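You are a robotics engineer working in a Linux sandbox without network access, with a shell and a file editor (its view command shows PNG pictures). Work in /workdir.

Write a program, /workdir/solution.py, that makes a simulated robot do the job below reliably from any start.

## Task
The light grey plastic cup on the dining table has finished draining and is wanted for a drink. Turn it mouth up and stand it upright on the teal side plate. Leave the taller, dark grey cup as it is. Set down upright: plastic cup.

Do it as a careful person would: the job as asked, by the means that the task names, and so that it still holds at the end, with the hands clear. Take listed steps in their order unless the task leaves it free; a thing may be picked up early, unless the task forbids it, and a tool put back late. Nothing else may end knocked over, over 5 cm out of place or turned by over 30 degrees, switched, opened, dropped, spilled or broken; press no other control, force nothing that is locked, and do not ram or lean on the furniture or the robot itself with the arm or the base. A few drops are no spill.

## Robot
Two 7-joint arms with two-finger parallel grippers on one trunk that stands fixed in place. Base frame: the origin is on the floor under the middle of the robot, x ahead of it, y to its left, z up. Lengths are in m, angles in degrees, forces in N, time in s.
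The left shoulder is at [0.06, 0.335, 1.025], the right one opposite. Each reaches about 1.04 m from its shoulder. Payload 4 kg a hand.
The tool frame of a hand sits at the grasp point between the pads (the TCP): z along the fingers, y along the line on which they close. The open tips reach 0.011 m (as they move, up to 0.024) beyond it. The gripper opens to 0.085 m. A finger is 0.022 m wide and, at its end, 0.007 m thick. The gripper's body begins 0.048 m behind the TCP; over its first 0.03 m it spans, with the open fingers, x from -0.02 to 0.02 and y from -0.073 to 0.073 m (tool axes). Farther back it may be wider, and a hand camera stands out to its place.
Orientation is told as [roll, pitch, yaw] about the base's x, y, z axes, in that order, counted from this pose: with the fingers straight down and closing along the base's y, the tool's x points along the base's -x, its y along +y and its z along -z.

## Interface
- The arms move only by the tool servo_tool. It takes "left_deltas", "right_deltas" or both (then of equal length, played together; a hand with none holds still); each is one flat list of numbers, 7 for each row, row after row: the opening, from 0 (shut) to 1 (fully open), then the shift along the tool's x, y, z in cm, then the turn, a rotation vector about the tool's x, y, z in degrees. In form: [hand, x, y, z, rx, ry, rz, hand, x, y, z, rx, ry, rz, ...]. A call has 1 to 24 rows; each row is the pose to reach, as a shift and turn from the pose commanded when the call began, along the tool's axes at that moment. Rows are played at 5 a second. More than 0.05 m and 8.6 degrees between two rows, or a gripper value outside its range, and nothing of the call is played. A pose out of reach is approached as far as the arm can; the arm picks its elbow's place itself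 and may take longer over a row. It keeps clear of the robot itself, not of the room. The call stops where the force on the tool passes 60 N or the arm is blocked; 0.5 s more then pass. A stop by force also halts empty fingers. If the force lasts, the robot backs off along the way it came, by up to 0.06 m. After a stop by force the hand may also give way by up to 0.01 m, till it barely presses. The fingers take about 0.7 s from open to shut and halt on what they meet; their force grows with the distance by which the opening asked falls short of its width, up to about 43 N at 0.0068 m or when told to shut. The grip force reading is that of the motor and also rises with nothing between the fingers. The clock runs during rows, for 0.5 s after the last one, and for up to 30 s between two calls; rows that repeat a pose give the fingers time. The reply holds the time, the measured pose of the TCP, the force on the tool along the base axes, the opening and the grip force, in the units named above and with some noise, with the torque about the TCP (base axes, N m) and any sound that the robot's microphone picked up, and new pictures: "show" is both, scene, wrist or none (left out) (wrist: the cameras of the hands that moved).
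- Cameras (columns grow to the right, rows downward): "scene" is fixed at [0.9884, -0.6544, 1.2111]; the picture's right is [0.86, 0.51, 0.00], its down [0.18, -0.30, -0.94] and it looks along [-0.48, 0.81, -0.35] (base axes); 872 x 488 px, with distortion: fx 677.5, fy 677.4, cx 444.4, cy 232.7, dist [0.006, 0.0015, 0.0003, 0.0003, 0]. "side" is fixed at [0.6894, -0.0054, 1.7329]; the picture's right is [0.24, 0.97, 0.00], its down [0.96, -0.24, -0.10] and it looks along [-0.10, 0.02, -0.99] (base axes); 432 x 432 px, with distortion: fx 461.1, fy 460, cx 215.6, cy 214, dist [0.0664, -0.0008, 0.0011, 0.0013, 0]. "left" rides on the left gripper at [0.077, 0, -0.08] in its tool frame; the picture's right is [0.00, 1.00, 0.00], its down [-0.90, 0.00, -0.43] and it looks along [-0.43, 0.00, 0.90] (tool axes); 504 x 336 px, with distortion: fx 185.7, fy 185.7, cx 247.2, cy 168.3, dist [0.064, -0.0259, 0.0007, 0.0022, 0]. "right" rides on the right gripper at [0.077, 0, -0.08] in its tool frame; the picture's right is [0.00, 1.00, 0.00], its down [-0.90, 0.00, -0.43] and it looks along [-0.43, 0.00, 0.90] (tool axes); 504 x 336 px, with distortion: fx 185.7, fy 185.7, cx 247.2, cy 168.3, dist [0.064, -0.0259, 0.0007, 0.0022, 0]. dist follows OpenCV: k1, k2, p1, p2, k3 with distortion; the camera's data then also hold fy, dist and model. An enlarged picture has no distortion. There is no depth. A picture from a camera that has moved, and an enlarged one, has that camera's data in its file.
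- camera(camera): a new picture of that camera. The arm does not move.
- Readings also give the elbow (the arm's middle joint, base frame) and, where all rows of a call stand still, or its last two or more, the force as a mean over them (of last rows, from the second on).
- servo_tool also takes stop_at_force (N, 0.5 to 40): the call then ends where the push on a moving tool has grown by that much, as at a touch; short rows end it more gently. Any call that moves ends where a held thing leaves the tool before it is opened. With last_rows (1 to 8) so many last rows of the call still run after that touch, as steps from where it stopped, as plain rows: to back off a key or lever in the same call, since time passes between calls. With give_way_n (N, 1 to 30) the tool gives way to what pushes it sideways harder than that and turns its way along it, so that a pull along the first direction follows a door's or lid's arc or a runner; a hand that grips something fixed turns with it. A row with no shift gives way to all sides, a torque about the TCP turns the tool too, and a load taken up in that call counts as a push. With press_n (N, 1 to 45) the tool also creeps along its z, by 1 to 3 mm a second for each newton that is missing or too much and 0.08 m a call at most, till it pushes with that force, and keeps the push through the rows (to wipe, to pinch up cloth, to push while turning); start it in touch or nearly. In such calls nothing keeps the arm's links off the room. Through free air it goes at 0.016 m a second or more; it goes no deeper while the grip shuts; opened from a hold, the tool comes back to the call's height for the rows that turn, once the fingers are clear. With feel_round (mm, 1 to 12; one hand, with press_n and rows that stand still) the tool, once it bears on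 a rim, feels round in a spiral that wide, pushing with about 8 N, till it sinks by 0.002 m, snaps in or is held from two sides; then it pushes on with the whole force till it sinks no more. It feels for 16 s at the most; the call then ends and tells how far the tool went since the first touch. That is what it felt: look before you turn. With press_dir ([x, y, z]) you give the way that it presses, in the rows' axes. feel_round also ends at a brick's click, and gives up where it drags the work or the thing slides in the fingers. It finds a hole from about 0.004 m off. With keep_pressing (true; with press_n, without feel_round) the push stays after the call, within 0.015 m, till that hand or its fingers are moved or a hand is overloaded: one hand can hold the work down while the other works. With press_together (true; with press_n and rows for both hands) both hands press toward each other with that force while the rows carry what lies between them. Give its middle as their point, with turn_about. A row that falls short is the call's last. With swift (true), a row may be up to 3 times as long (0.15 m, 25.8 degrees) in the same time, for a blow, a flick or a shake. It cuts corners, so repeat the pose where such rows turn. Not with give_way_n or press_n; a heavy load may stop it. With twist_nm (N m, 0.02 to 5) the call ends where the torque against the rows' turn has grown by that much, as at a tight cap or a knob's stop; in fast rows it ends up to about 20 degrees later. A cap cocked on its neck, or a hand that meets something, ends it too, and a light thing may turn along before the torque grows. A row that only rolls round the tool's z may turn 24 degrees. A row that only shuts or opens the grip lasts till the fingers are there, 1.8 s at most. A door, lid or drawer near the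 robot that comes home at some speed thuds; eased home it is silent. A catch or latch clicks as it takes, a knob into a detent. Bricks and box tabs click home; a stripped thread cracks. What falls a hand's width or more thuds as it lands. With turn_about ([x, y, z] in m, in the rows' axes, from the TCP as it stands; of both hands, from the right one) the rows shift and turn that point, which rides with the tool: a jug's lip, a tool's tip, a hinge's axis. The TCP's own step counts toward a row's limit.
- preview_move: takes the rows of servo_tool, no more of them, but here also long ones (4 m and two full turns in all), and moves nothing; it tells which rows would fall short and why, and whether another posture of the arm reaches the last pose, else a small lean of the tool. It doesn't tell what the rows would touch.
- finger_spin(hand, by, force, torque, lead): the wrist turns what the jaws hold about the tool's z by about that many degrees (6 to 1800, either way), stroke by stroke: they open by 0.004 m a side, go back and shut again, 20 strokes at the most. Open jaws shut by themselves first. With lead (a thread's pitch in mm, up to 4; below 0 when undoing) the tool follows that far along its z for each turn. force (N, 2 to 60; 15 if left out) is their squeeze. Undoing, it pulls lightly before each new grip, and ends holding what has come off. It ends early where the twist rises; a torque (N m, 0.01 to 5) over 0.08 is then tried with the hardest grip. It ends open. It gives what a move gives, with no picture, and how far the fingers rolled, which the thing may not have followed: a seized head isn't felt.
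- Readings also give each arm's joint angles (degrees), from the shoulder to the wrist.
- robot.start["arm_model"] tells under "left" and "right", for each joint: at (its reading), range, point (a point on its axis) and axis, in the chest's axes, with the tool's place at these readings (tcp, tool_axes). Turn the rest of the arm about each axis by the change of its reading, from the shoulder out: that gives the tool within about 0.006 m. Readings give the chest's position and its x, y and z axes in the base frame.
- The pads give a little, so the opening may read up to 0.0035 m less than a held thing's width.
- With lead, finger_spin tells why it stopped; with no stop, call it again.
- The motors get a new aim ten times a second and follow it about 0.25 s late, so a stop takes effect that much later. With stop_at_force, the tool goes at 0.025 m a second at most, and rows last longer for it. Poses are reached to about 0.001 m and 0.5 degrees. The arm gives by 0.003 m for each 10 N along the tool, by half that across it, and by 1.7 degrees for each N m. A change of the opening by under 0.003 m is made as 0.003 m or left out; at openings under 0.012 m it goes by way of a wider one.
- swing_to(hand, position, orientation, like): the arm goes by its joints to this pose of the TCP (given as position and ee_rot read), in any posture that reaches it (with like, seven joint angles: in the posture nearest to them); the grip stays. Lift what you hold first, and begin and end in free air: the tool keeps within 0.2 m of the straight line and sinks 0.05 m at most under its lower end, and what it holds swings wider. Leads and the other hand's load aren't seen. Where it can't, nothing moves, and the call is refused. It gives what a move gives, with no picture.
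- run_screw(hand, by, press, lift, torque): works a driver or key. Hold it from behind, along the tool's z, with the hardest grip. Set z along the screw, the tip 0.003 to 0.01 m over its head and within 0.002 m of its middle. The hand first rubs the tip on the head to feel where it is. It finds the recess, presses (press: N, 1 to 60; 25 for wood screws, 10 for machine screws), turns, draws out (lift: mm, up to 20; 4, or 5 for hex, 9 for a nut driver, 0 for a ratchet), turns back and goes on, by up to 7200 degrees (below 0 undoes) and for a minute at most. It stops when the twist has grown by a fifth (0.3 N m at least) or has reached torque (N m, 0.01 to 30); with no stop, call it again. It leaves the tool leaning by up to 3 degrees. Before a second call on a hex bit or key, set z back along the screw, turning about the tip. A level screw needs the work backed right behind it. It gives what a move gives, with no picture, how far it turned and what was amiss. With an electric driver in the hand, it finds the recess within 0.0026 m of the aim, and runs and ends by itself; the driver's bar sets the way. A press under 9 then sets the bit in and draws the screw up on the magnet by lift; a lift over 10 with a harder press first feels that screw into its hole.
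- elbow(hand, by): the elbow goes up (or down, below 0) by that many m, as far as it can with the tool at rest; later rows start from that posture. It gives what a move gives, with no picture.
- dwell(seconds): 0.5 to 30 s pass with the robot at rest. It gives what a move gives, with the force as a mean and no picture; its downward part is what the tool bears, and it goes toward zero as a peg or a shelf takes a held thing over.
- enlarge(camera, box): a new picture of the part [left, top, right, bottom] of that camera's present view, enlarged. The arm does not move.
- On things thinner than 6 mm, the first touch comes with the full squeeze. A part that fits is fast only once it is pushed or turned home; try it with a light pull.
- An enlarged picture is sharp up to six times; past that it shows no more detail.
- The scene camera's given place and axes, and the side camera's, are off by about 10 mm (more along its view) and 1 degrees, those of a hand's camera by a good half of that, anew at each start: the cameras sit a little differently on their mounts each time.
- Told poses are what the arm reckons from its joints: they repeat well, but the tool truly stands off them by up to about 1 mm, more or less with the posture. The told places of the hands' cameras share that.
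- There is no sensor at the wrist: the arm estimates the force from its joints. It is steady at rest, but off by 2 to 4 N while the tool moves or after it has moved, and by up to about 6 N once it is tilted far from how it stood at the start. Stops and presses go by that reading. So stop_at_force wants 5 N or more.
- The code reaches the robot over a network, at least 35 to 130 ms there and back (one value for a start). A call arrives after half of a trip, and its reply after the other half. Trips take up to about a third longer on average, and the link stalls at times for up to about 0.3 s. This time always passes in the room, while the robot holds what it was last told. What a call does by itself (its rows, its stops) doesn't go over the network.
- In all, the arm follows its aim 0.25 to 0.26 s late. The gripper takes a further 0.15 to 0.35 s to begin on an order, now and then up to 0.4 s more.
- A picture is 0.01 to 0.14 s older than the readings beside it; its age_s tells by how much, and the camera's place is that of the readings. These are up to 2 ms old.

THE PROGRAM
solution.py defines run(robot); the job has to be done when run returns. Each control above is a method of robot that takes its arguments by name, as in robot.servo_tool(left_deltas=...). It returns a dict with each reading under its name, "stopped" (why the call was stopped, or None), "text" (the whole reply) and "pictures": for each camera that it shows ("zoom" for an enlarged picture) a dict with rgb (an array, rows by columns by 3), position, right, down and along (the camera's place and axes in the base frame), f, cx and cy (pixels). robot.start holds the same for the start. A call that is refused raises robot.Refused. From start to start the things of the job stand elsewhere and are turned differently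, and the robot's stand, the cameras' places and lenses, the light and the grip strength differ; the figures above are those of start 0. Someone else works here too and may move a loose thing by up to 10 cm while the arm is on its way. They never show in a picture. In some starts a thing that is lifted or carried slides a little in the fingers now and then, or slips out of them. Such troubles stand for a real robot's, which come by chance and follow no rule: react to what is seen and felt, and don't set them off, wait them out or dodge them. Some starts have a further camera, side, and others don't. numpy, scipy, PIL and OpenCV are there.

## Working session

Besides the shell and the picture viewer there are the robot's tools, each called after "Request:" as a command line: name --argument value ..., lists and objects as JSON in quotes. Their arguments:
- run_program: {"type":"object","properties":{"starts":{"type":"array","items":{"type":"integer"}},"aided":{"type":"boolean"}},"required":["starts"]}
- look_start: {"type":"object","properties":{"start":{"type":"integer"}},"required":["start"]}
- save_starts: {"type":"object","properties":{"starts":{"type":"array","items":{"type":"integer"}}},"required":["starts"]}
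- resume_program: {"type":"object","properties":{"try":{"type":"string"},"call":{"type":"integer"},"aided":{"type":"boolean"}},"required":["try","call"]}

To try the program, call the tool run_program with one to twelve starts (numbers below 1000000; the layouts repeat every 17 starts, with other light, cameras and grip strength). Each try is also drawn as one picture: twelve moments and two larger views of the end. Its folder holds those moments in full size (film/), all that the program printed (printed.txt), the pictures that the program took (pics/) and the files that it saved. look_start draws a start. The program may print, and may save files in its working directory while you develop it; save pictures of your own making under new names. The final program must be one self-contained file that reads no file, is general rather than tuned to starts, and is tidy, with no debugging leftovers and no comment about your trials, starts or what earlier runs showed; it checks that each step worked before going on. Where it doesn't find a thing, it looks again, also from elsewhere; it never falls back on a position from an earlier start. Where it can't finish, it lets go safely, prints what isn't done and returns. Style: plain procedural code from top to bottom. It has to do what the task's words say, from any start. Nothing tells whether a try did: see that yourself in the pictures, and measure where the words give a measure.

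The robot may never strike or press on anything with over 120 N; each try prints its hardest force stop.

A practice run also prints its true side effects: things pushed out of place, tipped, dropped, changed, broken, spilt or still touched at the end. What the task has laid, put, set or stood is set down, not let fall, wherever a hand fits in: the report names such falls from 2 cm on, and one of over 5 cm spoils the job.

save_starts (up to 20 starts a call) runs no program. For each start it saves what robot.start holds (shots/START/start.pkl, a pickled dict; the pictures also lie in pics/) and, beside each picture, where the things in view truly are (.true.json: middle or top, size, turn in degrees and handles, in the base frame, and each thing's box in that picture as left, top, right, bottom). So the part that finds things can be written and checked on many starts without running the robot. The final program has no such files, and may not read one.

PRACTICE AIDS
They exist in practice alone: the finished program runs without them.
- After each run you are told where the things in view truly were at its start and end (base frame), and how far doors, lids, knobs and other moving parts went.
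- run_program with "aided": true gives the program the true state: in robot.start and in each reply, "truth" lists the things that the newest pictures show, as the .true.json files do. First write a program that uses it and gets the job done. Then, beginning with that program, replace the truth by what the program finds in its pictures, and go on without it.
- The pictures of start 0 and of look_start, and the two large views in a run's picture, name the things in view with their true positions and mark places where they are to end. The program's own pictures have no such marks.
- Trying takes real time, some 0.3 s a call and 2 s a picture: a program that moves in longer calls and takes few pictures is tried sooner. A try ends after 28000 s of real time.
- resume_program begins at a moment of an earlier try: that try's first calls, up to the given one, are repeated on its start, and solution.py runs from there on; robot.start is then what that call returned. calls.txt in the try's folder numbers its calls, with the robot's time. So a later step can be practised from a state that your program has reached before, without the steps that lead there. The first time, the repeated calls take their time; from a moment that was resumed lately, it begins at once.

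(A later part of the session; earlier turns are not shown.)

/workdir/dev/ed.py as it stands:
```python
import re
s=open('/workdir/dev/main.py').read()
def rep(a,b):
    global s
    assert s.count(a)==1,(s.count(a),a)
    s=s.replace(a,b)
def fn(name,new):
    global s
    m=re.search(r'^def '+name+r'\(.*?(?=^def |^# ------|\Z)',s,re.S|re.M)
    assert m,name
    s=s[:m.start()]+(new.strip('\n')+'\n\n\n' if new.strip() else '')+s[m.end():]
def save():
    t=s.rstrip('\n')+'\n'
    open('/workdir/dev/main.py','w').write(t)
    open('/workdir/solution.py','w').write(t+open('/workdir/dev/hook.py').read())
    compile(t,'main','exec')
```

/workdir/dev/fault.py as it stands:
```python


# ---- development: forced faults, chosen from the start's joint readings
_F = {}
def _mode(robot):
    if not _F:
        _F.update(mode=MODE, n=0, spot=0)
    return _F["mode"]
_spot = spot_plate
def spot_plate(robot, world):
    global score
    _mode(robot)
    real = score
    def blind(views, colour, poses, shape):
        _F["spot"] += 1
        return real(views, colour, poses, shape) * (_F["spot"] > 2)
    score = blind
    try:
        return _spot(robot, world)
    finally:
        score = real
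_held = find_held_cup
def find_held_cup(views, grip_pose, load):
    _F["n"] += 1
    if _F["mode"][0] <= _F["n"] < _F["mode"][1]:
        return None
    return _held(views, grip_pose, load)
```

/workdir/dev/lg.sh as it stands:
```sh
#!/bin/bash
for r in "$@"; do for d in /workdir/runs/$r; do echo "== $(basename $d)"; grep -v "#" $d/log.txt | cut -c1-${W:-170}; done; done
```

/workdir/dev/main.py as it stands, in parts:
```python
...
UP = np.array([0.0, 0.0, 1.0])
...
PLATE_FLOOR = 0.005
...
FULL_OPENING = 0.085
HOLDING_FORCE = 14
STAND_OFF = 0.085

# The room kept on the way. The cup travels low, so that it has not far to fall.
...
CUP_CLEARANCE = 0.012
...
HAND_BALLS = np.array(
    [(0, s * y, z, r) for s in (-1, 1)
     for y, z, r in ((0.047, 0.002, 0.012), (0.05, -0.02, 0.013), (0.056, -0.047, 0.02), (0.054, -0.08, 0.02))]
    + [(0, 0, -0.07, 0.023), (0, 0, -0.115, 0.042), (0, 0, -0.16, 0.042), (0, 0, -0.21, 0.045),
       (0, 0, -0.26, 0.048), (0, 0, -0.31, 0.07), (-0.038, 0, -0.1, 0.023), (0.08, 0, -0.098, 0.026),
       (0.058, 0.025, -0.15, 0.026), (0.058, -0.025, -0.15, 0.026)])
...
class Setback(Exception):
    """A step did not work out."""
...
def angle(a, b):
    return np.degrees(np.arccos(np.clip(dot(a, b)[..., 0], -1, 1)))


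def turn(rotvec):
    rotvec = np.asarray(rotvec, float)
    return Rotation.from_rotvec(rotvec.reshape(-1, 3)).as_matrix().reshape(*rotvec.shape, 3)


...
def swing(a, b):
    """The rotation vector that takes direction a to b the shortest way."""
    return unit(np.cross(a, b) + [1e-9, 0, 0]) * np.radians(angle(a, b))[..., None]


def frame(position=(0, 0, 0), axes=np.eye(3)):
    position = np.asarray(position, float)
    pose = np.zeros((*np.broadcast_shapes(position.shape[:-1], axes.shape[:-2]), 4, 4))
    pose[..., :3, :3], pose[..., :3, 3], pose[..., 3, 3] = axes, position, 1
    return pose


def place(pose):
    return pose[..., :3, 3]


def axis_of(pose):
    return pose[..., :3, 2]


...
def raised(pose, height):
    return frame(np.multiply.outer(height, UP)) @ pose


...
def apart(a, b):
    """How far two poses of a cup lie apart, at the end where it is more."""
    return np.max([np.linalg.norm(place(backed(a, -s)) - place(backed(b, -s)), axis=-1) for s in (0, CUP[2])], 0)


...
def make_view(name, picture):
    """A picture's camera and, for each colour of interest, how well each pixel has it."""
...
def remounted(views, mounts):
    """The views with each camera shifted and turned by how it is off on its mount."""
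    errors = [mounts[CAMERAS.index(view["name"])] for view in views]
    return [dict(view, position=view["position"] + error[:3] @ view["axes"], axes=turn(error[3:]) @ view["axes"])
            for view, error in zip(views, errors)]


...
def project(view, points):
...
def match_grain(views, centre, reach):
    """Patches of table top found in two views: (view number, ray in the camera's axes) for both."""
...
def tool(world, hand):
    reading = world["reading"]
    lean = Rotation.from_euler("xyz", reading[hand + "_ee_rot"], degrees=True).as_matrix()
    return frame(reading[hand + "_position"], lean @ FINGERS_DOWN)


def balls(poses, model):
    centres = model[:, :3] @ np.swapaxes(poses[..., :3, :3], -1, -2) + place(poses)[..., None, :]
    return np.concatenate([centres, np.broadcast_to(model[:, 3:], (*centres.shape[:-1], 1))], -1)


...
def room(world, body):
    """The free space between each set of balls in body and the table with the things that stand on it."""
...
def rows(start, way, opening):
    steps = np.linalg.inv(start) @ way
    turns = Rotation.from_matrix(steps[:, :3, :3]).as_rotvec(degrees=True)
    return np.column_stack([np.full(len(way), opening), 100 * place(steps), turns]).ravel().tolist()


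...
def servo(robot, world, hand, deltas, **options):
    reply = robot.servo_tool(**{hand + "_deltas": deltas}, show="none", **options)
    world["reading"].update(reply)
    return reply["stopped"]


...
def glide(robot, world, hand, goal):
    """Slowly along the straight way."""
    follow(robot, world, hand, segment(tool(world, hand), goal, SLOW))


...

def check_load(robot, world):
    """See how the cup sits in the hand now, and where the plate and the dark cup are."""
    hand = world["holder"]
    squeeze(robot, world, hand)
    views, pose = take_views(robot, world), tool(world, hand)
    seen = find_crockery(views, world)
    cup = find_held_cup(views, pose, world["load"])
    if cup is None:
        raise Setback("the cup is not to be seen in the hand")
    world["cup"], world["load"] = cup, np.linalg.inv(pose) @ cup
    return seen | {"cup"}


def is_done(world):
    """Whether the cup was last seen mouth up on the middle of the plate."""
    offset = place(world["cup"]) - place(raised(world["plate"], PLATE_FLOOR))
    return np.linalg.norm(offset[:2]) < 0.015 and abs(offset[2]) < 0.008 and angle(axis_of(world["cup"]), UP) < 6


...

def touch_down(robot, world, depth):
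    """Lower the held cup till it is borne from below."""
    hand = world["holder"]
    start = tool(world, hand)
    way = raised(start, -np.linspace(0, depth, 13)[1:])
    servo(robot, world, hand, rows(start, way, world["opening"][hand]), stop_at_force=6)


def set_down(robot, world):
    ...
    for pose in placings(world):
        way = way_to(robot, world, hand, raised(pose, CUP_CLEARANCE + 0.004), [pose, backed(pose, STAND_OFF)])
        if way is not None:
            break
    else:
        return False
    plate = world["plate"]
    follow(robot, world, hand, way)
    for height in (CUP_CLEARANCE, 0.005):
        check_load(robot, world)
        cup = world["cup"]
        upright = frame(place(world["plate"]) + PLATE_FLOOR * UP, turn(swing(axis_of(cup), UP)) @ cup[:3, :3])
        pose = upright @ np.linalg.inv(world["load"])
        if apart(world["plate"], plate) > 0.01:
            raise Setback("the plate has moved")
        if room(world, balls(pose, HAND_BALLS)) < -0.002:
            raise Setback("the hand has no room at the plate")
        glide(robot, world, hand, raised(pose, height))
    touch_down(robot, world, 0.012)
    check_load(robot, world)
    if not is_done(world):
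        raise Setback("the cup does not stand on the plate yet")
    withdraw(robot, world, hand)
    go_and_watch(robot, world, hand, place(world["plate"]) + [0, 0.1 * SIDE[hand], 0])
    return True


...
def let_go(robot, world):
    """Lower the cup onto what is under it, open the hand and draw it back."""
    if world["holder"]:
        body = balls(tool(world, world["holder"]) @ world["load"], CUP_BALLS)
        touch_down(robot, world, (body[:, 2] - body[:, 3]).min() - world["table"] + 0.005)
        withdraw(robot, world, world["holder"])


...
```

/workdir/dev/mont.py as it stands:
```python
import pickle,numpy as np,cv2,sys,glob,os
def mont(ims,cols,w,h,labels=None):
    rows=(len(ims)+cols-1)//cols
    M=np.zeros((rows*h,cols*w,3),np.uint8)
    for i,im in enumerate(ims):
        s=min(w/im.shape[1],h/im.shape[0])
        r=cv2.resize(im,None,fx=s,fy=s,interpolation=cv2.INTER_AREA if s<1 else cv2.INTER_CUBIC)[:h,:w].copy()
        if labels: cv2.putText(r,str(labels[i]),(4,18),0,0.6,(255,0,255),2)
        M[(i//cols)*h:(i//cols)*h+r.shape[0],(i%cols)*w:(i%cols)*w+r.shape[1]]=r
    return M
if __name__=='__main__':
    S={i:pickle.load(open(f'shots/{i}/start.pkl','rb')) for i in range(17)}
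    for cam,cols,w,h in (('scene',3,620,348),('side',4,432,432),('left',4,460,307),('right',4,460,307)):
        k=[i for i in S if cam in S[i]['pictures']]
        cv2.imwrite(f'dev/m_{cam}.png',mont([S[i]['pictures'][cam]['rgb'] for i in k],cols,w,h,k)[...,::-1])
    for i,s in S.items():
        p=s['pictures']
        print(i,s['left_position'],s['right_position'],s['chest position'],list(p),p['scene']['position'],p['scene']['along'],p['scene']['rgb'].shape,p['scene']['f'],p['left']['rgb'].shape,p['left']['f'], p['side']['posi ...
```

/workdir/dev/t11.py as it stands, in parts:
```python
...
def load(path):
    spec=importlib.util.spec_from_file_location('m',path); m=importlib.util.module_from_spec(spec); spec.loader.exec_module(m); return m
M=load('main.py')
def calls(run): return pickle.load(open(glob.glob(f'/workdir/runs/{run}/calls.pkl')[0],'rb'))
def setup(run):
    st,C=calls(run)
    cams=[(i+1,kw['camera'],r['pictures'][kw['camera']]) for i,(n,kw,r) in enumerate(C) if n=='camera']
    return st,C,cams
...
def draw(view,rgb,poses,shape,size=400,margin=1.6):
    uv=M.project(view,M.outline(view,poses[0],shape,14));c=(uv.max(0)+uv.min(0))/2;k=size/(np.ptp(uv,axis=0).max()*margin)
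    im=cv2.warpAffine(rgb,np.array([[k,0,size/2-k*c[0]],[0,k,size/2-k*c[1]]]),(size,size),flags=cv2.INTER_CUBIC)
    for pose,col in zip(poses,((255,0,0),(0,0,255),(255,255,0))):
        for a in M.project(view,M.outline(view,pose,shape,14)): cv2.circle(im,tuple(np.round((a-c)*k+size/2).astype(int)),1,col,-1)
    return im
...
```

View /workdir/dev/t.png

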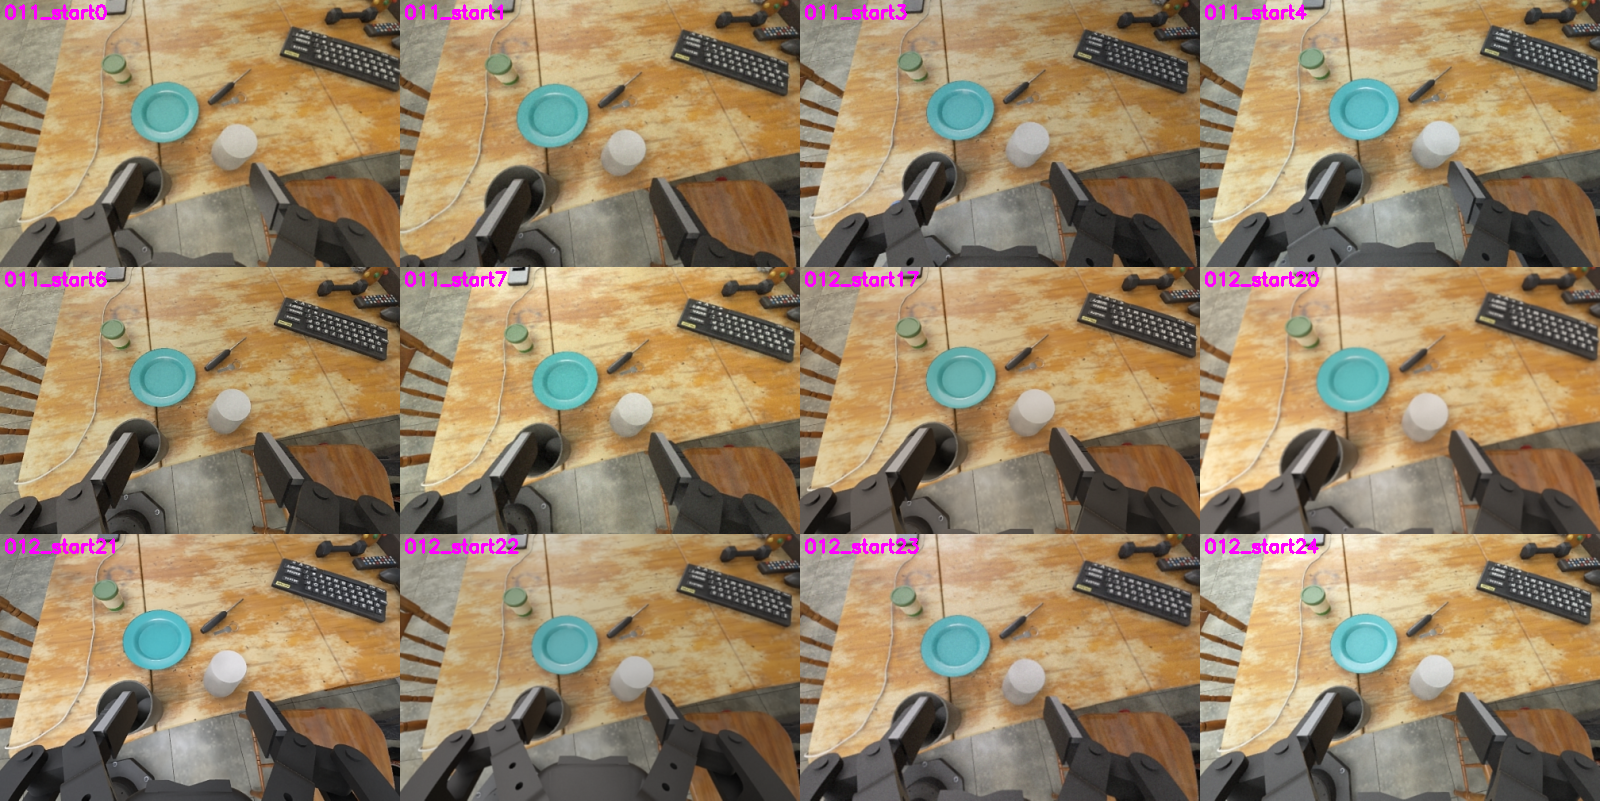

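```bash
cd /workdir/dev; cat > t15.py <<'EOF'
from t11 import *
from scipy.optimize import least_squares
R=pickle.load(open('cal_all.pkl','rb'))
ax=np.array([[0,1,0],[-0.9,0,-0.43],[-0.43,0,0.9]]); 
from scipy.spatial.transform import Rotation
def toolview(run,hand,pic,m):
    st,C=calls(run)
    r=st; p=st['pictures'][hand]
    w={'reading':st}; T=M.tool(w,hand)
    v=M.make_view(hand,p); v={k:v[k] for k in ('name','position','axes','focal','centre','dist')}
    v['position']=T[:3,:3].T@(v['position']-T[:3,3]); v['axes']=v['axes']@T[:3,:3]
    return v
D=[];ims=[]
for run,(m,t,cams) in R.items():
    for hand in ('left','right'):
        P=np.array([cv2.GaussianBlur(p['rgb'].astype(np.float32),(0,0),0.7) for i,n,p in cams if n==hand])
        warm=(P[...,0]-P[...,2]).max(0)
        mask=(warm<0.5*np.median(warm[100:200])).astype(np.uint8); mask=cv2.morphologyEx(mask,cv2.MORPH_OPEN,np.ones((3,3)))
        n,lab=cv2.connectedComponents(mask); keep=np.isin(lab,np.unique(lab[-1]))&(mask>0)
        tips=[]
        for sl,off in ((keep[:,120:250],120),(keep[:,250:380],250)):
            ys,xs=np.nonzero(sl); top=ys<=ys.min()+2; tips.append((xs[top].mean()+off,ys[top].mean()-1))
        D.append((run,hand,toolview(run,hand,None,m),m,np.array(tips)))
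        if len(ims)<8: ims.append(np.dstack([keep*255]*3).astype(np.uint8))
pickle.dump(D,open('tips.pkl','wb'))
def res(x,cal=True):
    return np.array([M.project(M.remounted([v],m*cal)[0],x.reshape(2,3))-tips for run,hand,v,m,tips in D])
x0=np.array([0.011,-0.045,0.011,0.011,0.045,0.011])
f=least_squares(lambda x:np.append(res(x).ravel(),(x-x0)/0.005),x0,loss='soft_l1',x_scale=0.01); print(f.x, D[0][2]['position'],D[0][2]['axes'])
r=res(f.x); print('uncalibrated px',res(f.x,False).std(0).ravel(),'calibrated',np.median(np.abs(r),0).ravel()*1.48)
for d,q in zip(D,r):
    if np.abs(q).max()>3.5: print(d[0],d[1],q.ravel().round(1))
EOF
python3 t15.py
```

```text
[ 0.0064 -0.0478  0.0124  0.0052  0.0496  0.0139] [ 0.0777  0.0003 -0.08  ] [[ 0.0008  1.      0.0018]
 [-0.9025  0.0014 -0.4307]
 [-0.4307 -0.0013  0.9025]]
uncalibrated px [7.3637 7.4075 7.5087 7.4612] calibrated [1.6159 1.4176 1.5682 1.3828]
012_start24 right [-2.9  2.7 -4.7  3.1]
013_start27 right [-3.1 -1.8 -3.7 -1.4]
015_start45 right [ 5.1 -1.5  6.  -0.2]
```

```bash
cd /workdir/dev; cat > t16.py <<'EOF'
from t11 import *
from scipy.optimize import least_squares
R=pickle.load(open('cal_all.pkl','rb'))
m,t,sv=R['016_start2']
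st,C,cams=setup('016_start2')
D=pickle.load(open('tips.pkl','rb'))
x=np.array([ 0.0064,-0.0478,0.0124,0.0052,0.0496,0.0139])
for run,hand,v,mm,tips in D:
    if run=='016_start2': print(hand,(M.project(M.remounted([v],mm)[0],x.reshape(2,3))-tips).ravel())
ref=M.remounted([M.make_view(n,p) for i,n,p in sv],m)
refs=[ref[k] for k in (9,11,13,15,16)]
c=np.array([.75,.014,t]); ims=[]
for i,n,p in cams:
    if n=='right' and i in (47,51,55,102,107,111,115,140,222,227,231,352):
        v=M.remounted([M.make_view(n,p)],m)[0]
        ma=np.concatenate([M.match_grain([v,r],c,8)[:,:,1:] .tolist() and [[a[0,1:],a[1,1:]@r['axes']+r['position']] for a in M.match_grain([v,r],c,8)] or np.zeros((0,2,3)) for r in refs])
        if len(ma)<15: print(i,'few',len(ma)); continue
        def f(e):
            w=M.remounted([v],np.array([e]*3))[0]; rays=ma[:,0]@w['axes']; h=w['position']+rays*(t-w['position'][2])/rays[:,2:]
            return ((h-ma[:,1])[:,:2]/np.linalg.norm(h-w['position'],axis=1)[:,None]*300).ravel()
        e=least_squares(f,np.zeros(6),loss='cauchy',x_scale=0.01).x
        last=[r for nm,kw,r in C[:i] if 'right_position' in r][-1]
        print(i,len(ma),'shift base mm',(e[:3]@v['axes']*1000).round(1),'rot deg',np.degrees(e[3:]).round(2),last['right_position'],last['right_joint angles'],last['right_ft_force'])
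        if i in (222,231): 
            ims.append(draw(v,p['rgb'],[M.frame([.75,.014,.777])],M.PLATE_RIM,600,1.7))
cv2.imwrite('t.png',np.hstack(ims)[...,::-1])
EOF
python3 t16.py
```

```text
left [-1.5643  0.7689  0.3937  0.9876]
right [-0.1933  0.8995 -3.4237  1.4   ]
47 184 shift base mm [-0.5 -3.8 -0.4] rot deg [-0.52 -0.38 -0.14] [0.7252, -0.2446, 0.8992] [-39.2, 68.0, -61.9, 72.3, 9.1, 44.1, 71.6] [1.0, -0.2, -1.5]
51 166 shift base mm [-0.2 -3.5 -0.2] rot deg [-0.48 -0.35 -0.19] [0.7328, -0.223, 0.8806] [-36.8, 69.6, -61.1, 72.7, 9.8, 40.6, 72.0] [0.4, -0.4, -1.1]
55 125 shift base mm [ 1.  -5.  -1.9] rot deg [-0.81 -0.24 -0.1 ] [0.7509, -0.1832, 0.8472] [-31.3, 73.0, -59.2, 70.1, 10.5, 37.1, 71.4] [0.3, 0.1, -0.4]
102 88 shift base mm [1.  0.3 0.1] rot deg [0.41 0.05 0.18] [0.559, -0.1636, 1.0186] [6.1, 18.6, -15.9, 93.7, 6.8, 48.4, -3.8] [1.9, -0.7, -0.8]
107 246 shift base mm [ 1.8 -4.8 -2. ] rot deg [-0.41 -0.19 -0.08] [0.7241, 0.0107, 0.887] [24.4, 54.3, -22.2, 60.6, 46.7, 51.3, 64.8] [0.8, -0.7, -0.8]
111 192 shift base mm [ 2.4 -4.2 -2.1] rot deg [-0.39 -0.11 -0.15] [0.7391, 0.0118, 0.8649] [24.9, 57.4, -21.1, 58.2, 47.5, 50.1, 64.4] [0.6, -0.7, 0.1]
115 39 shift base mm [ 0.3 -5.8 -0.3] rot deg [-0.63 -0.    0.  ] [0.7657, 0.01, 0.8157] [24.9, 63.9, -19.7, 53.2, 48.3, 48.0, 65.4] [0.4, -1.2, -0.9]
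140 47 shift base mm [ 5.   1.1 -7.8] rot deg [ 0.53 -0.82 -0.09] [0.744, 0.0183, 0.8263] [70.9, 80.3, 52.1, 71.1, 45.4, 28.6, -122.2] [1.4, -1.2, 0.6]
222 115 shift base mm [ 1.4 -2.3 -8.3] rot deg [ 0.11 -0.11 -0.  ] [0.6717, 0.0504, 0.8587] [74.3, 72.1, 43.4, 68.8, 38.6, 44.7, -111.0] [1.1, -1.9, -0.1]
227 77 shift base mm [ 2.  -3.  -9.1] rot deg [ 0.13 -0.24 -0.04] [0.6668, 0.0374, 0.8564] [82.3, 76.3, 55.0, 83.2, 46.0, 27.3, -126.3] [0.8, -2.9, -0.1]
231 60 shift base mm [ 1.2 -4.1 -9.6] rot deg [-0.   -0.07 -0.07] [0.6932, 0.0303, 0.848] [79.3, 78.3, 55.7, 80.6, 46.3, 25.7, -126.1] [0.6, -2.3, 0.3]
352 82 shift base mm [ 1.3 -3.2 -8.6] rot deg [ 0.11 -0.09 -0.03] [0.6688, 0.0485, 0.857] [78.2, 75.3, 48.4, 73.5, 42.3, 40.1, -120.1] [1.1, -1.6, -1.2]
```

View /workdir/dev/t.png

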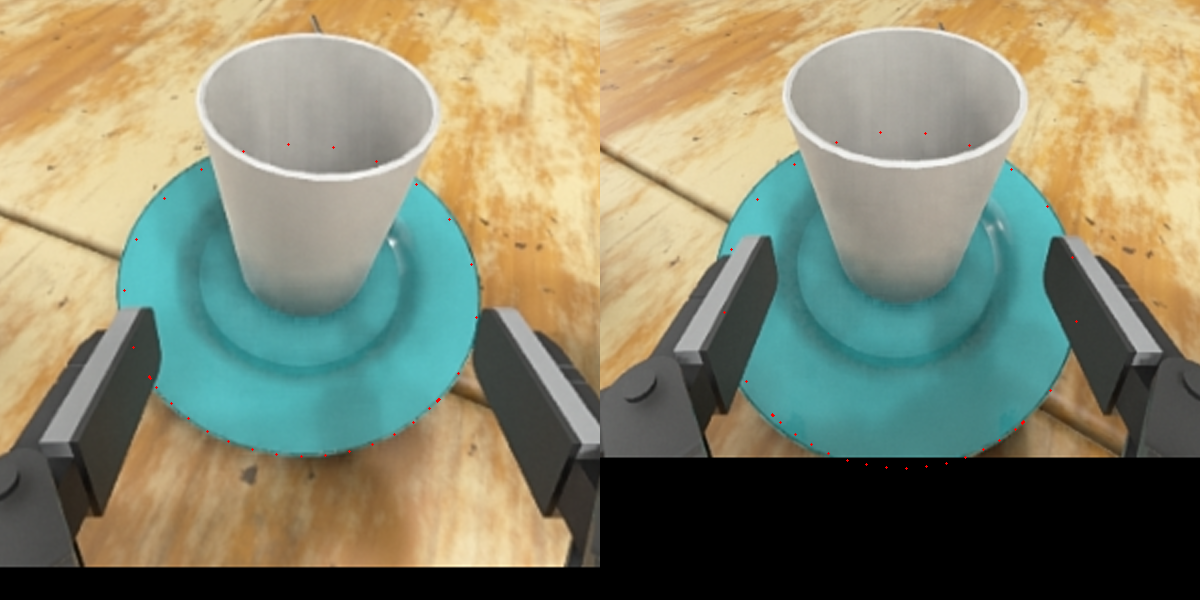

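```bash
cd /workdir/dev; grep -h " touch " ../runs/01[3-5]_*/log.txt | awk '{print $3,$4,$5,$6,$7}' | cut -c1-60 | paste - - | head -20; cat > e8.py <<'EOF'
import ed
from ed import *
fn('touch_down','''
def touch_down(robot, world, depth):
    """Lower the held cup by up to this depth; whether it came to be borne from below."""
    hand = world["holder"]
    start = tool(world, hand)
    way = raised(start, -np.linspace(0, depth, 25)[1:])
    return bool(servo(robot, world, hand, rows(start, way, world["opening"][hand]), stop_at_force=TOUCHING_FORCE))
''')
rep('''HOLDING_FORCE = 14
''','''HOLDING_FORCE = 14
TOUCHING_FORCE = 6
''')
rep('''    for height in (CUP_CLEARANCE, 0.005):
        check_load(robot, world)
        cup = world["cup"]
        upright = frame(place(world["plate"]) + PLATE_FLOOR * UP, turn(swing(axis_of(cup), UP)) @ cup[:3, :3])
        pose = upright @ np.linalg.inv(world["load"])
        if apart(world["plate"], plate) > 0.01:
            raise Setback("the plate has moved")
        if room(world, balls(pose, HAND_BALLS)) < -0.002:
            raise Setback("the hand has no room at the plate")
        glide(robot, world, hand, raised(pose, height))
    touch_down(robot, world, 0.012)
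    check_load(robot, world)
    if not is_done(world):
''','''    check_load(robot, world)
    cup = world["cup"]
    upright = frame(place(world["plate"]) + PLATE_FLOOR * UP, turn(swing(axis_of(cup), UP)) @ cup[:3, :3])
    pose = upright @ np.linalg.inv(world["load"])
    if apart(world["plate"], plate) > 0.01:
        raise Setback("the plate has moved")
    if room(world, balls(pose, HAND_BALLS)) < -0.002:
        raise Setback("the hand has no room at the plate")
    glide(robot, world, hand, raised(pose, CUP_CLEARANCE))
    borne = touch_down(robot, world, 2.5 * CUP_CLEARANCE)
    check_load(robot, world)
    if not (borne and is_done(world)):
''')
rep('''    return np.linalg.norm(offset[:2]) < 0.015 and abs(offset[2]) < 0.008 and angle(axis_of(world["cup"]), UP) < 6
''','''    return np.linalg.norm(offset[:2]) < 0.015 and abs(offset[2]) < 0.015 and angle(axis_of(world["cup"]), UP) < 6
''')
rep('''- world["table"] + 0.005)''','''- world["table"] + CUP_CLEARANCE)''')
open('main.py','w').write(ed.s)
EOF
python3 e8.py; (cat main.py hook2.py; echo "MODE=(3,7)"; cat fault.py) > ../solution.py; python3 -m py_compile ../solution.py && echo ok
```

```text
True [0.1,-0.2,-2.1] (-5.8 -2.9 2.1)	True [-0.4,0.7,-5.1] (1.9 4.8 2.2)
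True [-0.2,-1.,-7.1] (0.8 -2.2 3.9)	True [0.5,0.2,-4.9] (-0.2 1.2 -0.8)
True [0.3,0.1,-2.8] (-1.7 -0.9 2.9)	True [0.6,-0.3,-4.2] (-2.9 -0.9 -0.6)
True [-0.5,-0.5,-5.3] (-4.1 3.4 0.4)	True [0.6,-0.3,-4.4] (0.9 2.2 -0.4)
True [-0.1,0.,-2.7] (2 -2.7 -1.5)	True [0.5,-0.3,-4.5] (0.6 0.4 -1.4)
True [0.5,1.1,-5.1] (-3.9 0.3 2.5)	True [1.1,-1.,-2.7] (1.3 1.2 -0.1)
True [0.,-1.3,-2.7] (-2.2 0.6 1.8)	True [0.3,0.3,-11.9] (1.4 -1.6 -0.8)
True [-0.1,0.8,-3.4] (-2.5 0.3 -0.1)	True [0.1,0.5,-6.7] (1.1 0.3 1.8)
True [0.,0.8,-3.8] (1.4 -3.2 2.1)	True [-0.5,-0.7,-4.3] (-0.1 2 1.4)
True [0.2,-0.2,-3.8] (-2 -2.1 2.2)	True [0.4,-0.2,-5.8] (0.5 0.5 -0.7)
True [-0.3,0.5,-5.6] (0.5 1.6 -0.4)	True [-0.2,0.1,-5.9] (-0.9 0.6 2.8)
ok
```

Request:
run_program --starts '[2,24,27,45]'

```text
start 2: the program ran to its end; ended at 174 s after 146 calls; force stops 0; side effects: none; picture: runs/017_start2/film.png
truly, at the start (base frame, m): 
truly, at the end (base frame, m): plastic cup middle [0.749, 0.015, 0.819], turned -131.0 degrees; side plate middle [0.75, 0.014, 0.771], turned 135.0 degrees; lid middle [0.77, 0.193, 0.816], turned 135.0 degrees; tall plastic cup middle [0.592, -0.086, 0.824], turned 135.0 degrees; modelling clay tub middle [0.77, 0.193, 0.789], turned 135.0 degrees; charging cable middle [0.685, 0.222, 0.74]; bottle cap middle [0.485, -0.029, 0.767], turned 135.0 degrees; door key middle [0.887, -0.121, 0.762], turned 145.0 degrees; screwdriver middle [0.919, -0.09, 0.771], turned -97.0 degrees
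truly, parts that move: keyboard delete key slides from 0 (shut) to 2 (open) mm: -0 at the start, -0 to -0 on the way, -0 at the end; keyboard zero key slides from 0 (shut) to 2 (open) mm: -0 at the start, -0 to -0 on the way, -0 at the end; keyboard p key slides from 0 (shut) to 2 (open) mm: -0 at the start, -0 to -0 on the way, -0 at the end; keyboard enter key slides from 0 (shut) to 2 (open) mm: -0 at the start, -0 to -0 on the way, -0 at the end; keyboard shift key slides from 0 (shut) to 2 (open) mm: -0 at the start, -0 to -0 on the way, -0 at the end
Setback: the cup is not to be seen in the hand.
Setback: the cup is not to be seen in the hand.
Setback: the cup is not to be seen in the hand.
Setback: the cup is not to be seen in the hand.
Done: the cup stands mouth up on the plate.

start 24: the program ran to its end; ended at 162 s after 145 calls; force stops 0; side effects: none; picture: runs/017_start24/film.png
truly, at the start (base frame, m): 
truly, at the end (base frame, m): plastic cup middle [0.75, 0.015, 0.819], turned -138.0 degrees; side plate middle [0.75, 0.014, 0.771], turned 135.0 degrees; lid middle [0.77, 0.193, 0.816], turned 135.0 degrees; tall plastic cup middle [0.592, -0.086, 0.824], turned 135.0 degrees; modelling clay tub middle [0.77, 0.193, 0.789], turned 135.0 degrees; charging cable middle [0.685, 0.222, 0.74]; bottle cap middle [0.485, -0.029, 0.767], turned 135.0 degrees; door key middle [0.887, -0.121, 0.762], turned 145.0 degrees; screwdriver middle [0.919, -0.09, 0.771], turned -97.0 degrees
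truly, parts that move: keyboard delete key slides from 0 (shut) to 2 (open) mm: -0 at the start, -0 to -0 on the way, -0 at the end; keyboard zero key slides from 0 (shut) to 2 (open) mm: -0 at the start, -0 to -0 on the way, -0 at the end; keyboard nine key slides from 0 (shut) to 2 (open) mm: -0 at the start, -0 to -0 on the way, -0 at the end; keyboard p key slides from 0 (shut) to 2 (open) mm: -0 at the start, -0 to -0 on the way, -0 at the end; keyboard o key slides from 0 (shut) to 2 (open) mm: -0 at the start, -0 to -0 on the way, -0 at the end; keyboard enter key slides from 0 (shut) to 2 (open) mm: -0 at the start, -0 to -0 on the way, -0 at the end; keyboard colon key slides from 0 (shut) to 2 (open) mm: -0 at the start, -0 to -0 on the way, -0 at the end
Setback: the cup is not to be seen in the hand.
Setback: the cup is not to be seen in the hand.
Setback: the cup is not to be seen in the hand.
Setback: the cup is not to be seen in the hand.
Done: the cup stands mouth up on the plate.

start 27: the program ran to its end; ended at 170 s after 155 calls; force stops 0; side effects: none; picture: runs/017_start27/film.png
truly, at the start (base frame, m): 
truly, at the end (base frame, m): plastic cup middle [0.785, 0.12, 0.819], turned -149.0 degrees; side plate middle [0.785, 0.12, 0.771], turned 135.0 degrees; lid middle [0.805, 0.299, 0.816], turned 135.0 degrees; tall plastic cup middle [0.628, 0.02, 0.824], turned 135.0 degrees; modelling clay tub middle [0.805, 0.299, 0.789], turned 135.0 degrees; charging cable middle [0.72, 0.328, 0.74]; bottle cap middle [0.521, 0.077, 0.767], turned 135.0 degrees; door key middle [0.922, -0.015, 0.762], turned 145.0 degrees; screwdriver middle [0.954, 0.016, 0.771], turned -97.0 degrees
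truly, parts that move: keyboard zero key slides from 0 (shut) to 2 (open) mm: -0 at the start, -0 to -0 on the way, -0 at the end; keyboard delete key slides from 0 (shut) to 2 (open) mm: -0 at the start, -0 to -0 on the way, -0 at the end; keyboard nine key slides from 0 (shut) to 2 (open) mm: -0 at the start, -0 to -0 on the way, -0 at the end; keyboard eight key slides from 0 (shut) to 2 (open) mm: -0 at the start, -0 to -0 on the way, -0 at the end; keyboard p key slides from 0 (shut) to 2 (open) mm: -0 at the start, -0 to -0 on the way, -0 at the end; keyboard o key slides from 0 (shut) to 2 (open) mm: -0 at the start, -0 to -0 on the way, -0 at the end; keyboard enter key slides from 0 (shut) to 2 (open) mm: -0 at the start, -0 to -0 on the way, -0 at the end
Setback: the cup has moved.
Setback: the cup is not to be seen in the hand.
Setback: the cup is not to be seen in the hand.
Setback: the cup is not to be seen in the hand.
Setback: the cup is not to be seen in the hand.
Done: the cup stands mouth up on the plate.

start 45: the program ran to its end; ended at 191 s after 170 calls; force stops 0; side effects: none; picture: runs/017_start45/film.png
truly, at the start (base frame, m): 
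truly, at the end (base frame, m): plastic cup middle [0.748, 0.084, 0.819], turned -138.0 degrees; side plate middle [0.75, 0.085, 0.771], turned 135.0 degrees; lid middle [0.77, 0.264, 0.816], turned 135.0 degrees; tall plastic cup middle [0.592, -0.015, 0.824], turned 135.0 degrees; modelling clay tub middle [0.77, 0.264, 0.789], turned 135.0 degrees; charging cable middle [0.685, 0.293, 0.74]; bottle cap middle [0.485, 0.042, 0.767], turned 135.0 degrees; door key middle [0.887, -0.05, 0.762], turned 145.0 degrees; screwdriver middle [0.919, -0.019, 0.771], turned -97.0 degrees
truly, parts that move: keyboard delete key slides from 0 (shut) to 2 (open) mm: -0 at the start, -0 to -0 on the way, -0 at the end; keyboard zero key slides from 0 (shut) to 2 (open) mm: -0 at the start, -0 to -0 on the way, -0 at the end; keyboard nine key slides from 0 (shut) to 2 (open) mm: -0 at the start, -0 to -0 on the way, -0 at the end; keyboard eight key slides from 0 (shut) to 2 (open) mm: -0 at the start, -0 to -0 on the way, -0 at the end; keyboard p key slides from 0 (shut) to 2 (open) mm: -0 at the start, -0 to -0 on the way, -0 at the end; keyboard o key slides from 0 (shut) to 2 (open) mm: -0 at the start, -0 to -0 on the way, -0 at the end; keyboard seven key slides from 0 (shut) to 2 (open) mm: -0 at the start, -0 to -0 on the way, -0 at the end; keyboard enter key slides from 0 (shut) to 2 (open) mm: -0 at the start, -0 to -0 on the way, -0 at the end
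Setback: the left hand did not arrive (stopped in row 11 (right hand): the held thing left the tool; the commanded pose is now the measured one).
Setback: the cup is not to be seen in the hand.
Setback: the cup is not to be seen in the hand.
Setback: the cup is not to be seen in the hand.
Setback: the cup is not to be seen in the hand.
Done: the cup stands mouth up on the plate.
```

```bash
cd /workdir/dev; W=150 ./lg.sh 017_start45 | sed -n 5,24p; cat > t17.py <<'EOF'
from t11 import *
import os
for p in sorted(glob.glob('/workdir/runs/01[2-7]_*/calls.pkl')):
    run=os.path.basename(os.path.dirname(p)); st,C=calls(run); prev=st; t0={}
    for i,(n,kw,r) in enumerate(C):
        if 'left_position' not in r: continue
        for h in ('left','right'):
            if r[h+'_finger_force']>10 and prev[h+'_finger_force']<=10: t0[h]=(r['clock'],np.array(r[h+'_position']))
        if r.get('stopped') and 'left the tool' in r['stopped']:
            h='right' if '(right hand)' in r['stopped'] else 'left'
            d=kw.get(h+'_deltas'); forced=d is not None and d[-7]==1
            if not forced: print(run,i+1,h,'moving' if d else 'still',f"held {r['clock']-t0[h][0]:.1f}s",'before',prev[h+'_gripper_width'],prev[h+'_finger_force'],'after',r[h+'_gripper_width'],r[h+'_finger_force'],r[h+'_ft_force'])
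        prev=r
EOF
python3 t17.py
```

```text
[43] look_round 37.9 None [0.75,-0.112,0.87] [0.002,-0.01,-1.]
[48] look_round 47.2 None [0.749,-0.115,0.869] [0.007,0.018,-1.]
[52] look_round 50.3 None [0.749,-0.115,0.869] [0.007,0.014,-1.]
[56] look_round 53.7 None [0.748,-0.112,0.867] [0.031,-0.051,-0.998]
[59] pick_up 60 right [0.748,-0.112,0.867] [0.031,-0.051,-0.998]
[62] set_down 60 right [0.749,-0.112,0.88] [0.027,-0.043,-0.999]
[70] STOPPED 75.7 stopped in row 11 (right hand): the held thing left the tool; the commanded pose is now the measured one
[70] hand_over SETBACK the left hand did not arrive (stopped in row 11 (right hand): the held thing left the tool; the commanded pose is now the measu
[77] change_view 88.1 None [0.774,0.042,0.859] [-0.44,0.796,-0.416]
[77] recover 88.1 None [0.774,0.042,0.859] [-0.44,0.796,-0.416]
[80] look_round 88.1 None [0.8,0.047,0.81] [-0.624,0.78,-0.043]
[86] look_round 96.7 None [0.8,0.048,0.809] [-0.628,0.778,-0.027]
[90] look_round 99.6 None [0.8,0.048,0.809] [-0.628,0.777,-0.028]
[94] look_round 103 None [0.8,0.048,0.81] [-0.628,0.777,-0.032]
[96] pick_up 108 left [0.8,0.048,0.81] [-0.628,0.777,-0.032]
[100] recover 110.8 left [0.8,0.048,0.821] [-0.628,0.777,-0.032]
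[106] change_view 115.7 left [0.8,0.048,0.821] [-0.628,0.777,-0.032]
[106] recover 115.7 left [0.8,0.048,0.821] [-0.628,0.777,-0.032]
[112] change_view 121.5 left [0.801,0.048,0.821] [-0.628,0.777,-0.032]
[112] recover 121.5 left [0.801,0.048,0.821] [-0.628,0.777,-0.032]
012_start18 55 right moving held 6.6s before 0.0728 17.6 after 0.0696 0.1 [-2.0, -0.6, 2.5]
012_start19 55 right moving held 5.4s before 0.0718 18.1 after 0.0696 0.2 [1.4, 2.3, 1.1]
013_start19 56 right moving held 6.2s before 0.0699 18.0 after 0.0684 4.1 [0.4, 1.5, 0.8]
013_start19 84 right moving held 8.2s before 0.071 24.2 after 0.0699 0.2 [0.3, -0.1, -0.3]
013_start28 55 right moving held 6.2s before 0.0715 24.4 after 0.07 0.0 [1.7, -1.9, -0.9]
014_start29 58 right moving held 1.3s before 0.0728 16.6 after 0.0707 4.4 [-1.8, -1.8, -1.8]Traceback (most recent call last):
  File "/workdir/dev/t17.py", line 12, in <module>
    if not forced: print(run,i+1,h,'moving' if d else 'still',f"held {r['clock']-t0[h][0]:.1f}s",'before',prev[h+'_gripper_width'],prev[h+'_finger_force'],'after',r[h+'_gripper_width'],r[h+'_finger_force'],r[h+'_ft_force'])
                                                                                 ~~^^^
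KeyError: 'right'
```

```bash
cd /workdir/dev; cat > t17.py <<'EOF'
from t11 import *
import os
tot={'end':0,'waist':0}; cnt={'end':0,'waist':0}
for p in sorted(glob.glob('/workdir/runs/01[2-7]_*/calls.pkl')):
    run=os.path.basename(os.path.dirname(p)); st,C=calls(run); prev=st; t0={}
    for i,(n,kw,r) in enumerate(C):
        if 'left_position' not in r: continue
        for h in ('left','right'):
            if r[h+'_finger_force']>5 and prev[h+'_finger_force']<=5: t0[h]=r['clock']
            if prev[h+'_finger_force']>10: tot['end' if prev[h+'_gripper_width']<.0738 else 'waist']+=r['clock']-prev['clock']
        if r.get('stopped') and 'left the tool' in r['stopped']:
            h='right' if '(right hand)' in r['stopped'] else 'left'
            d=kw.get(h+'_deltas'); forced=d is not None and d[-7]==1
            if not forced:
                cnt['end' if prev[h+'_gripper_width']<.0738 else 'waist']+=1
                print(run,i+1,h,'moving' if d else 'still',f"held {r['clock']-t0.get(h,np.nan):.1f}s",'before',prev[h+'_gripper_width'],prev[h+'_finger_force'],'after',r[h+'_gripper_width'],r[h+'_finger_force'],r[h+'_ft_force'])
        prev=r
print(tot,cnt)
EOF
python3 t17.py; grep -h "SLID" ../runs/01[2-5]_*/log.txt | cut -c1-110
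```

```text
012_start18 55 right moving held 6.6s before 0.0728 17.6 after 0.0696 0.1 [-2.0, -0.6, 2.5]
012_start19 55 right moving held 5.4s before 0.0718 18.1 after 0.0696 0.2 [1.4, 2.3, 1.1]
013_start19 56 right moving held 6.2s before 0.0699 18.0 after 0.0684 4.1 [0.4, 1.5, 0.8]
013_start19 84 right moving held 8.2s before 0.071 24.2 after 0.0699 0.2 [0.3, -0.1, -0.3]
013_start28 55 right moving held 6.2s before 0.0715 24.4 after 0.07 0.0 [1.7, -1.9, -0.9]
014_start29 58 right moving held 1.3s before 0.0728 16.6 after 0.0707 4.4 [-1.8, -1.8, -1.8]
014_start31 48 right moving held nans before 0.0733 0.1 after 0.0801 0.1 [-0.8, -0.5, 0.6]
014_start31 56 right moving held 5.8s before 0.0713 19.5 after 0.068 6.3 [-0.7, 0.6, 1.6]
014_start32 89 right moving held 4.9s before 0.0707 14.0 after 0.0677 0.1 [0.7, -1.9, -0.8]
014_start34 56 right moving held 7.3s before 0.0699 17.9 after 0.0677 17.2 [-2.0, -0.7, 1.1]
014_start35 89 left moving held 10.7s before 0.0724 19.4 after 0.0717 4.9 [0.7, -1.9, 0.4]
014_start36 48 right moving held nans before 0.0733 0.0 after 0.078 1.8 [0.9, -2.2, 0.2]
014_start36 120 right moving held 15.7s before 0.0772 20.9 after 0.0733 0.1 [2.7, -1.8, -0.2]
014_start36 155 right moving held 7.9s before 0.0748 33.5 after 0.0736 0.1 [0.8, 0.2, -3.0]
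015_start39 87 left moving held 7.8s before 0.0728 17.6 after 0.0709 2.3 [3.3, 2.2, 2.4]
015_start42 56 right moving held 5.8s before 0.0701 21.0 after 0.0629 0.1 [1.2, 2.3, 2.1]
015_start43 87 right moving held 6.6s before 0.0729 21.2 after 0.0704 0.1 [-0.9, 0.4, 1.0]
015_start43 152 left moving held 16.9s before 0.0747 41.9 after 0.0736 0.1 [-0.5, 1.2, -0.4]
017_start45 70 right still held 16.7s before 0.0713 28.0 after 0.0704 0.4 [-1.4, -0.3, -3.5]
{'end': 1530.7000000000005, 'waist': 1345.3000000000009} {'end': 16, 'waist': 3}
[79] load right 83.5 0.0752 18 [-8.7,4.8,15.] 112 SLID
[89] load right 92.7 0.0752 17.6 [-9.7,0.2,10.1] 107.4 SLID
[130] load left 146 0.076 19.8 [-5.8,0.5,7.9] 107.5 SLID
[60] load right 62.6 0.0677 17.2 [-34.7,2.2,19.5] 54.81 SLID
[180] load left 208.7 0.0752 18.6 [-4.8,1.5,21.6] 112.7 SLID
```

```bash
cd /workdir/dev; cp main.py ../solution.py; cat > t18.py <<'EOF'
from t11 import *
import copy, time
S=load('/workdir/solution.py')
st,C=calls('017_start2')
class Fake:
    class Refused(Exception): pass
    def __init__(s,kind): s.start=st; s.r={k:v for k,v in st.items() if k!='pictures'}; s.kind=kind; s.n=0
    def camera(s,camera):
        p=dict(st['pictures'][camera])
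        if s.kind=='black': p['rgb']=p['rgb']*0
        if s.kind=='noise': p['rgb']=np.random.randint(0,255,p['rgb'].shape).astype(np.uint8)
        return {'pictures':{camera:p}}
    def preview_move(s,**k): return {'text':'ok'}
    def dwell(s,**k): return dict(s.r,stopped=None)
    def servo_tool(s,**k):
        if s.kind=='refuse': raise s.Refused('no')
        for h in ('left','right'):
            if h+'_deltas' in k and s.kind!='stuck':
                d=np.array(k[h+'_deltas'][-7:]); T=S.tool({'reading':s.r},h)@S.frame(d[1:4]/100,S.turn(np.radians(d[4:])))
                s.r[h+'_position']=list(T[:3,3]); s.r[h+'_ee_rot']=list(S.Rotation.from_matrix(T[:3,:3]@S.FINGERS_DOWN).as_euler('xyz',degrees=True))
        return dict(s.r,stopped=None)
import io,contextlib
for kind in ('black','noise','stuck','refuse'):
    t=time.time(); b=io.StringIO()
    with contextlib.redirect_stdout(b): S.run(Fake(kind))
    L=b.getvalue().splitlines(); print(kind,len(L),L[0],L[-1],round(time.time()-t))
EOF
python3 t18.py; grep -n -i -E "note|debug|trial|start [0-9]|pickle|open\(" ../solution.py; awk 'length>120' ../solution.py; wc -l ../solution.py; md5sum ../solution.py
```

```text
black 10 Setback: the plate is not in sight. Not done: the cup does not stand mouth up on the plate. 1
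noise 10 Setback: the plate is not in sight. Not done: the cup does not stand mouth up on the plate. 39
stuck 10 Setback: the left hand did not arrive (out of reach). Not done: the cup does not stand mouth up on the plate. 1
refuse 10 Setback: no. Not done: the cup does not stand mouth up on the plate. 1
905 ../solution.py
5e12d2b32fa2fe09cb1336a79c0ce8e4  ../solution.py
```

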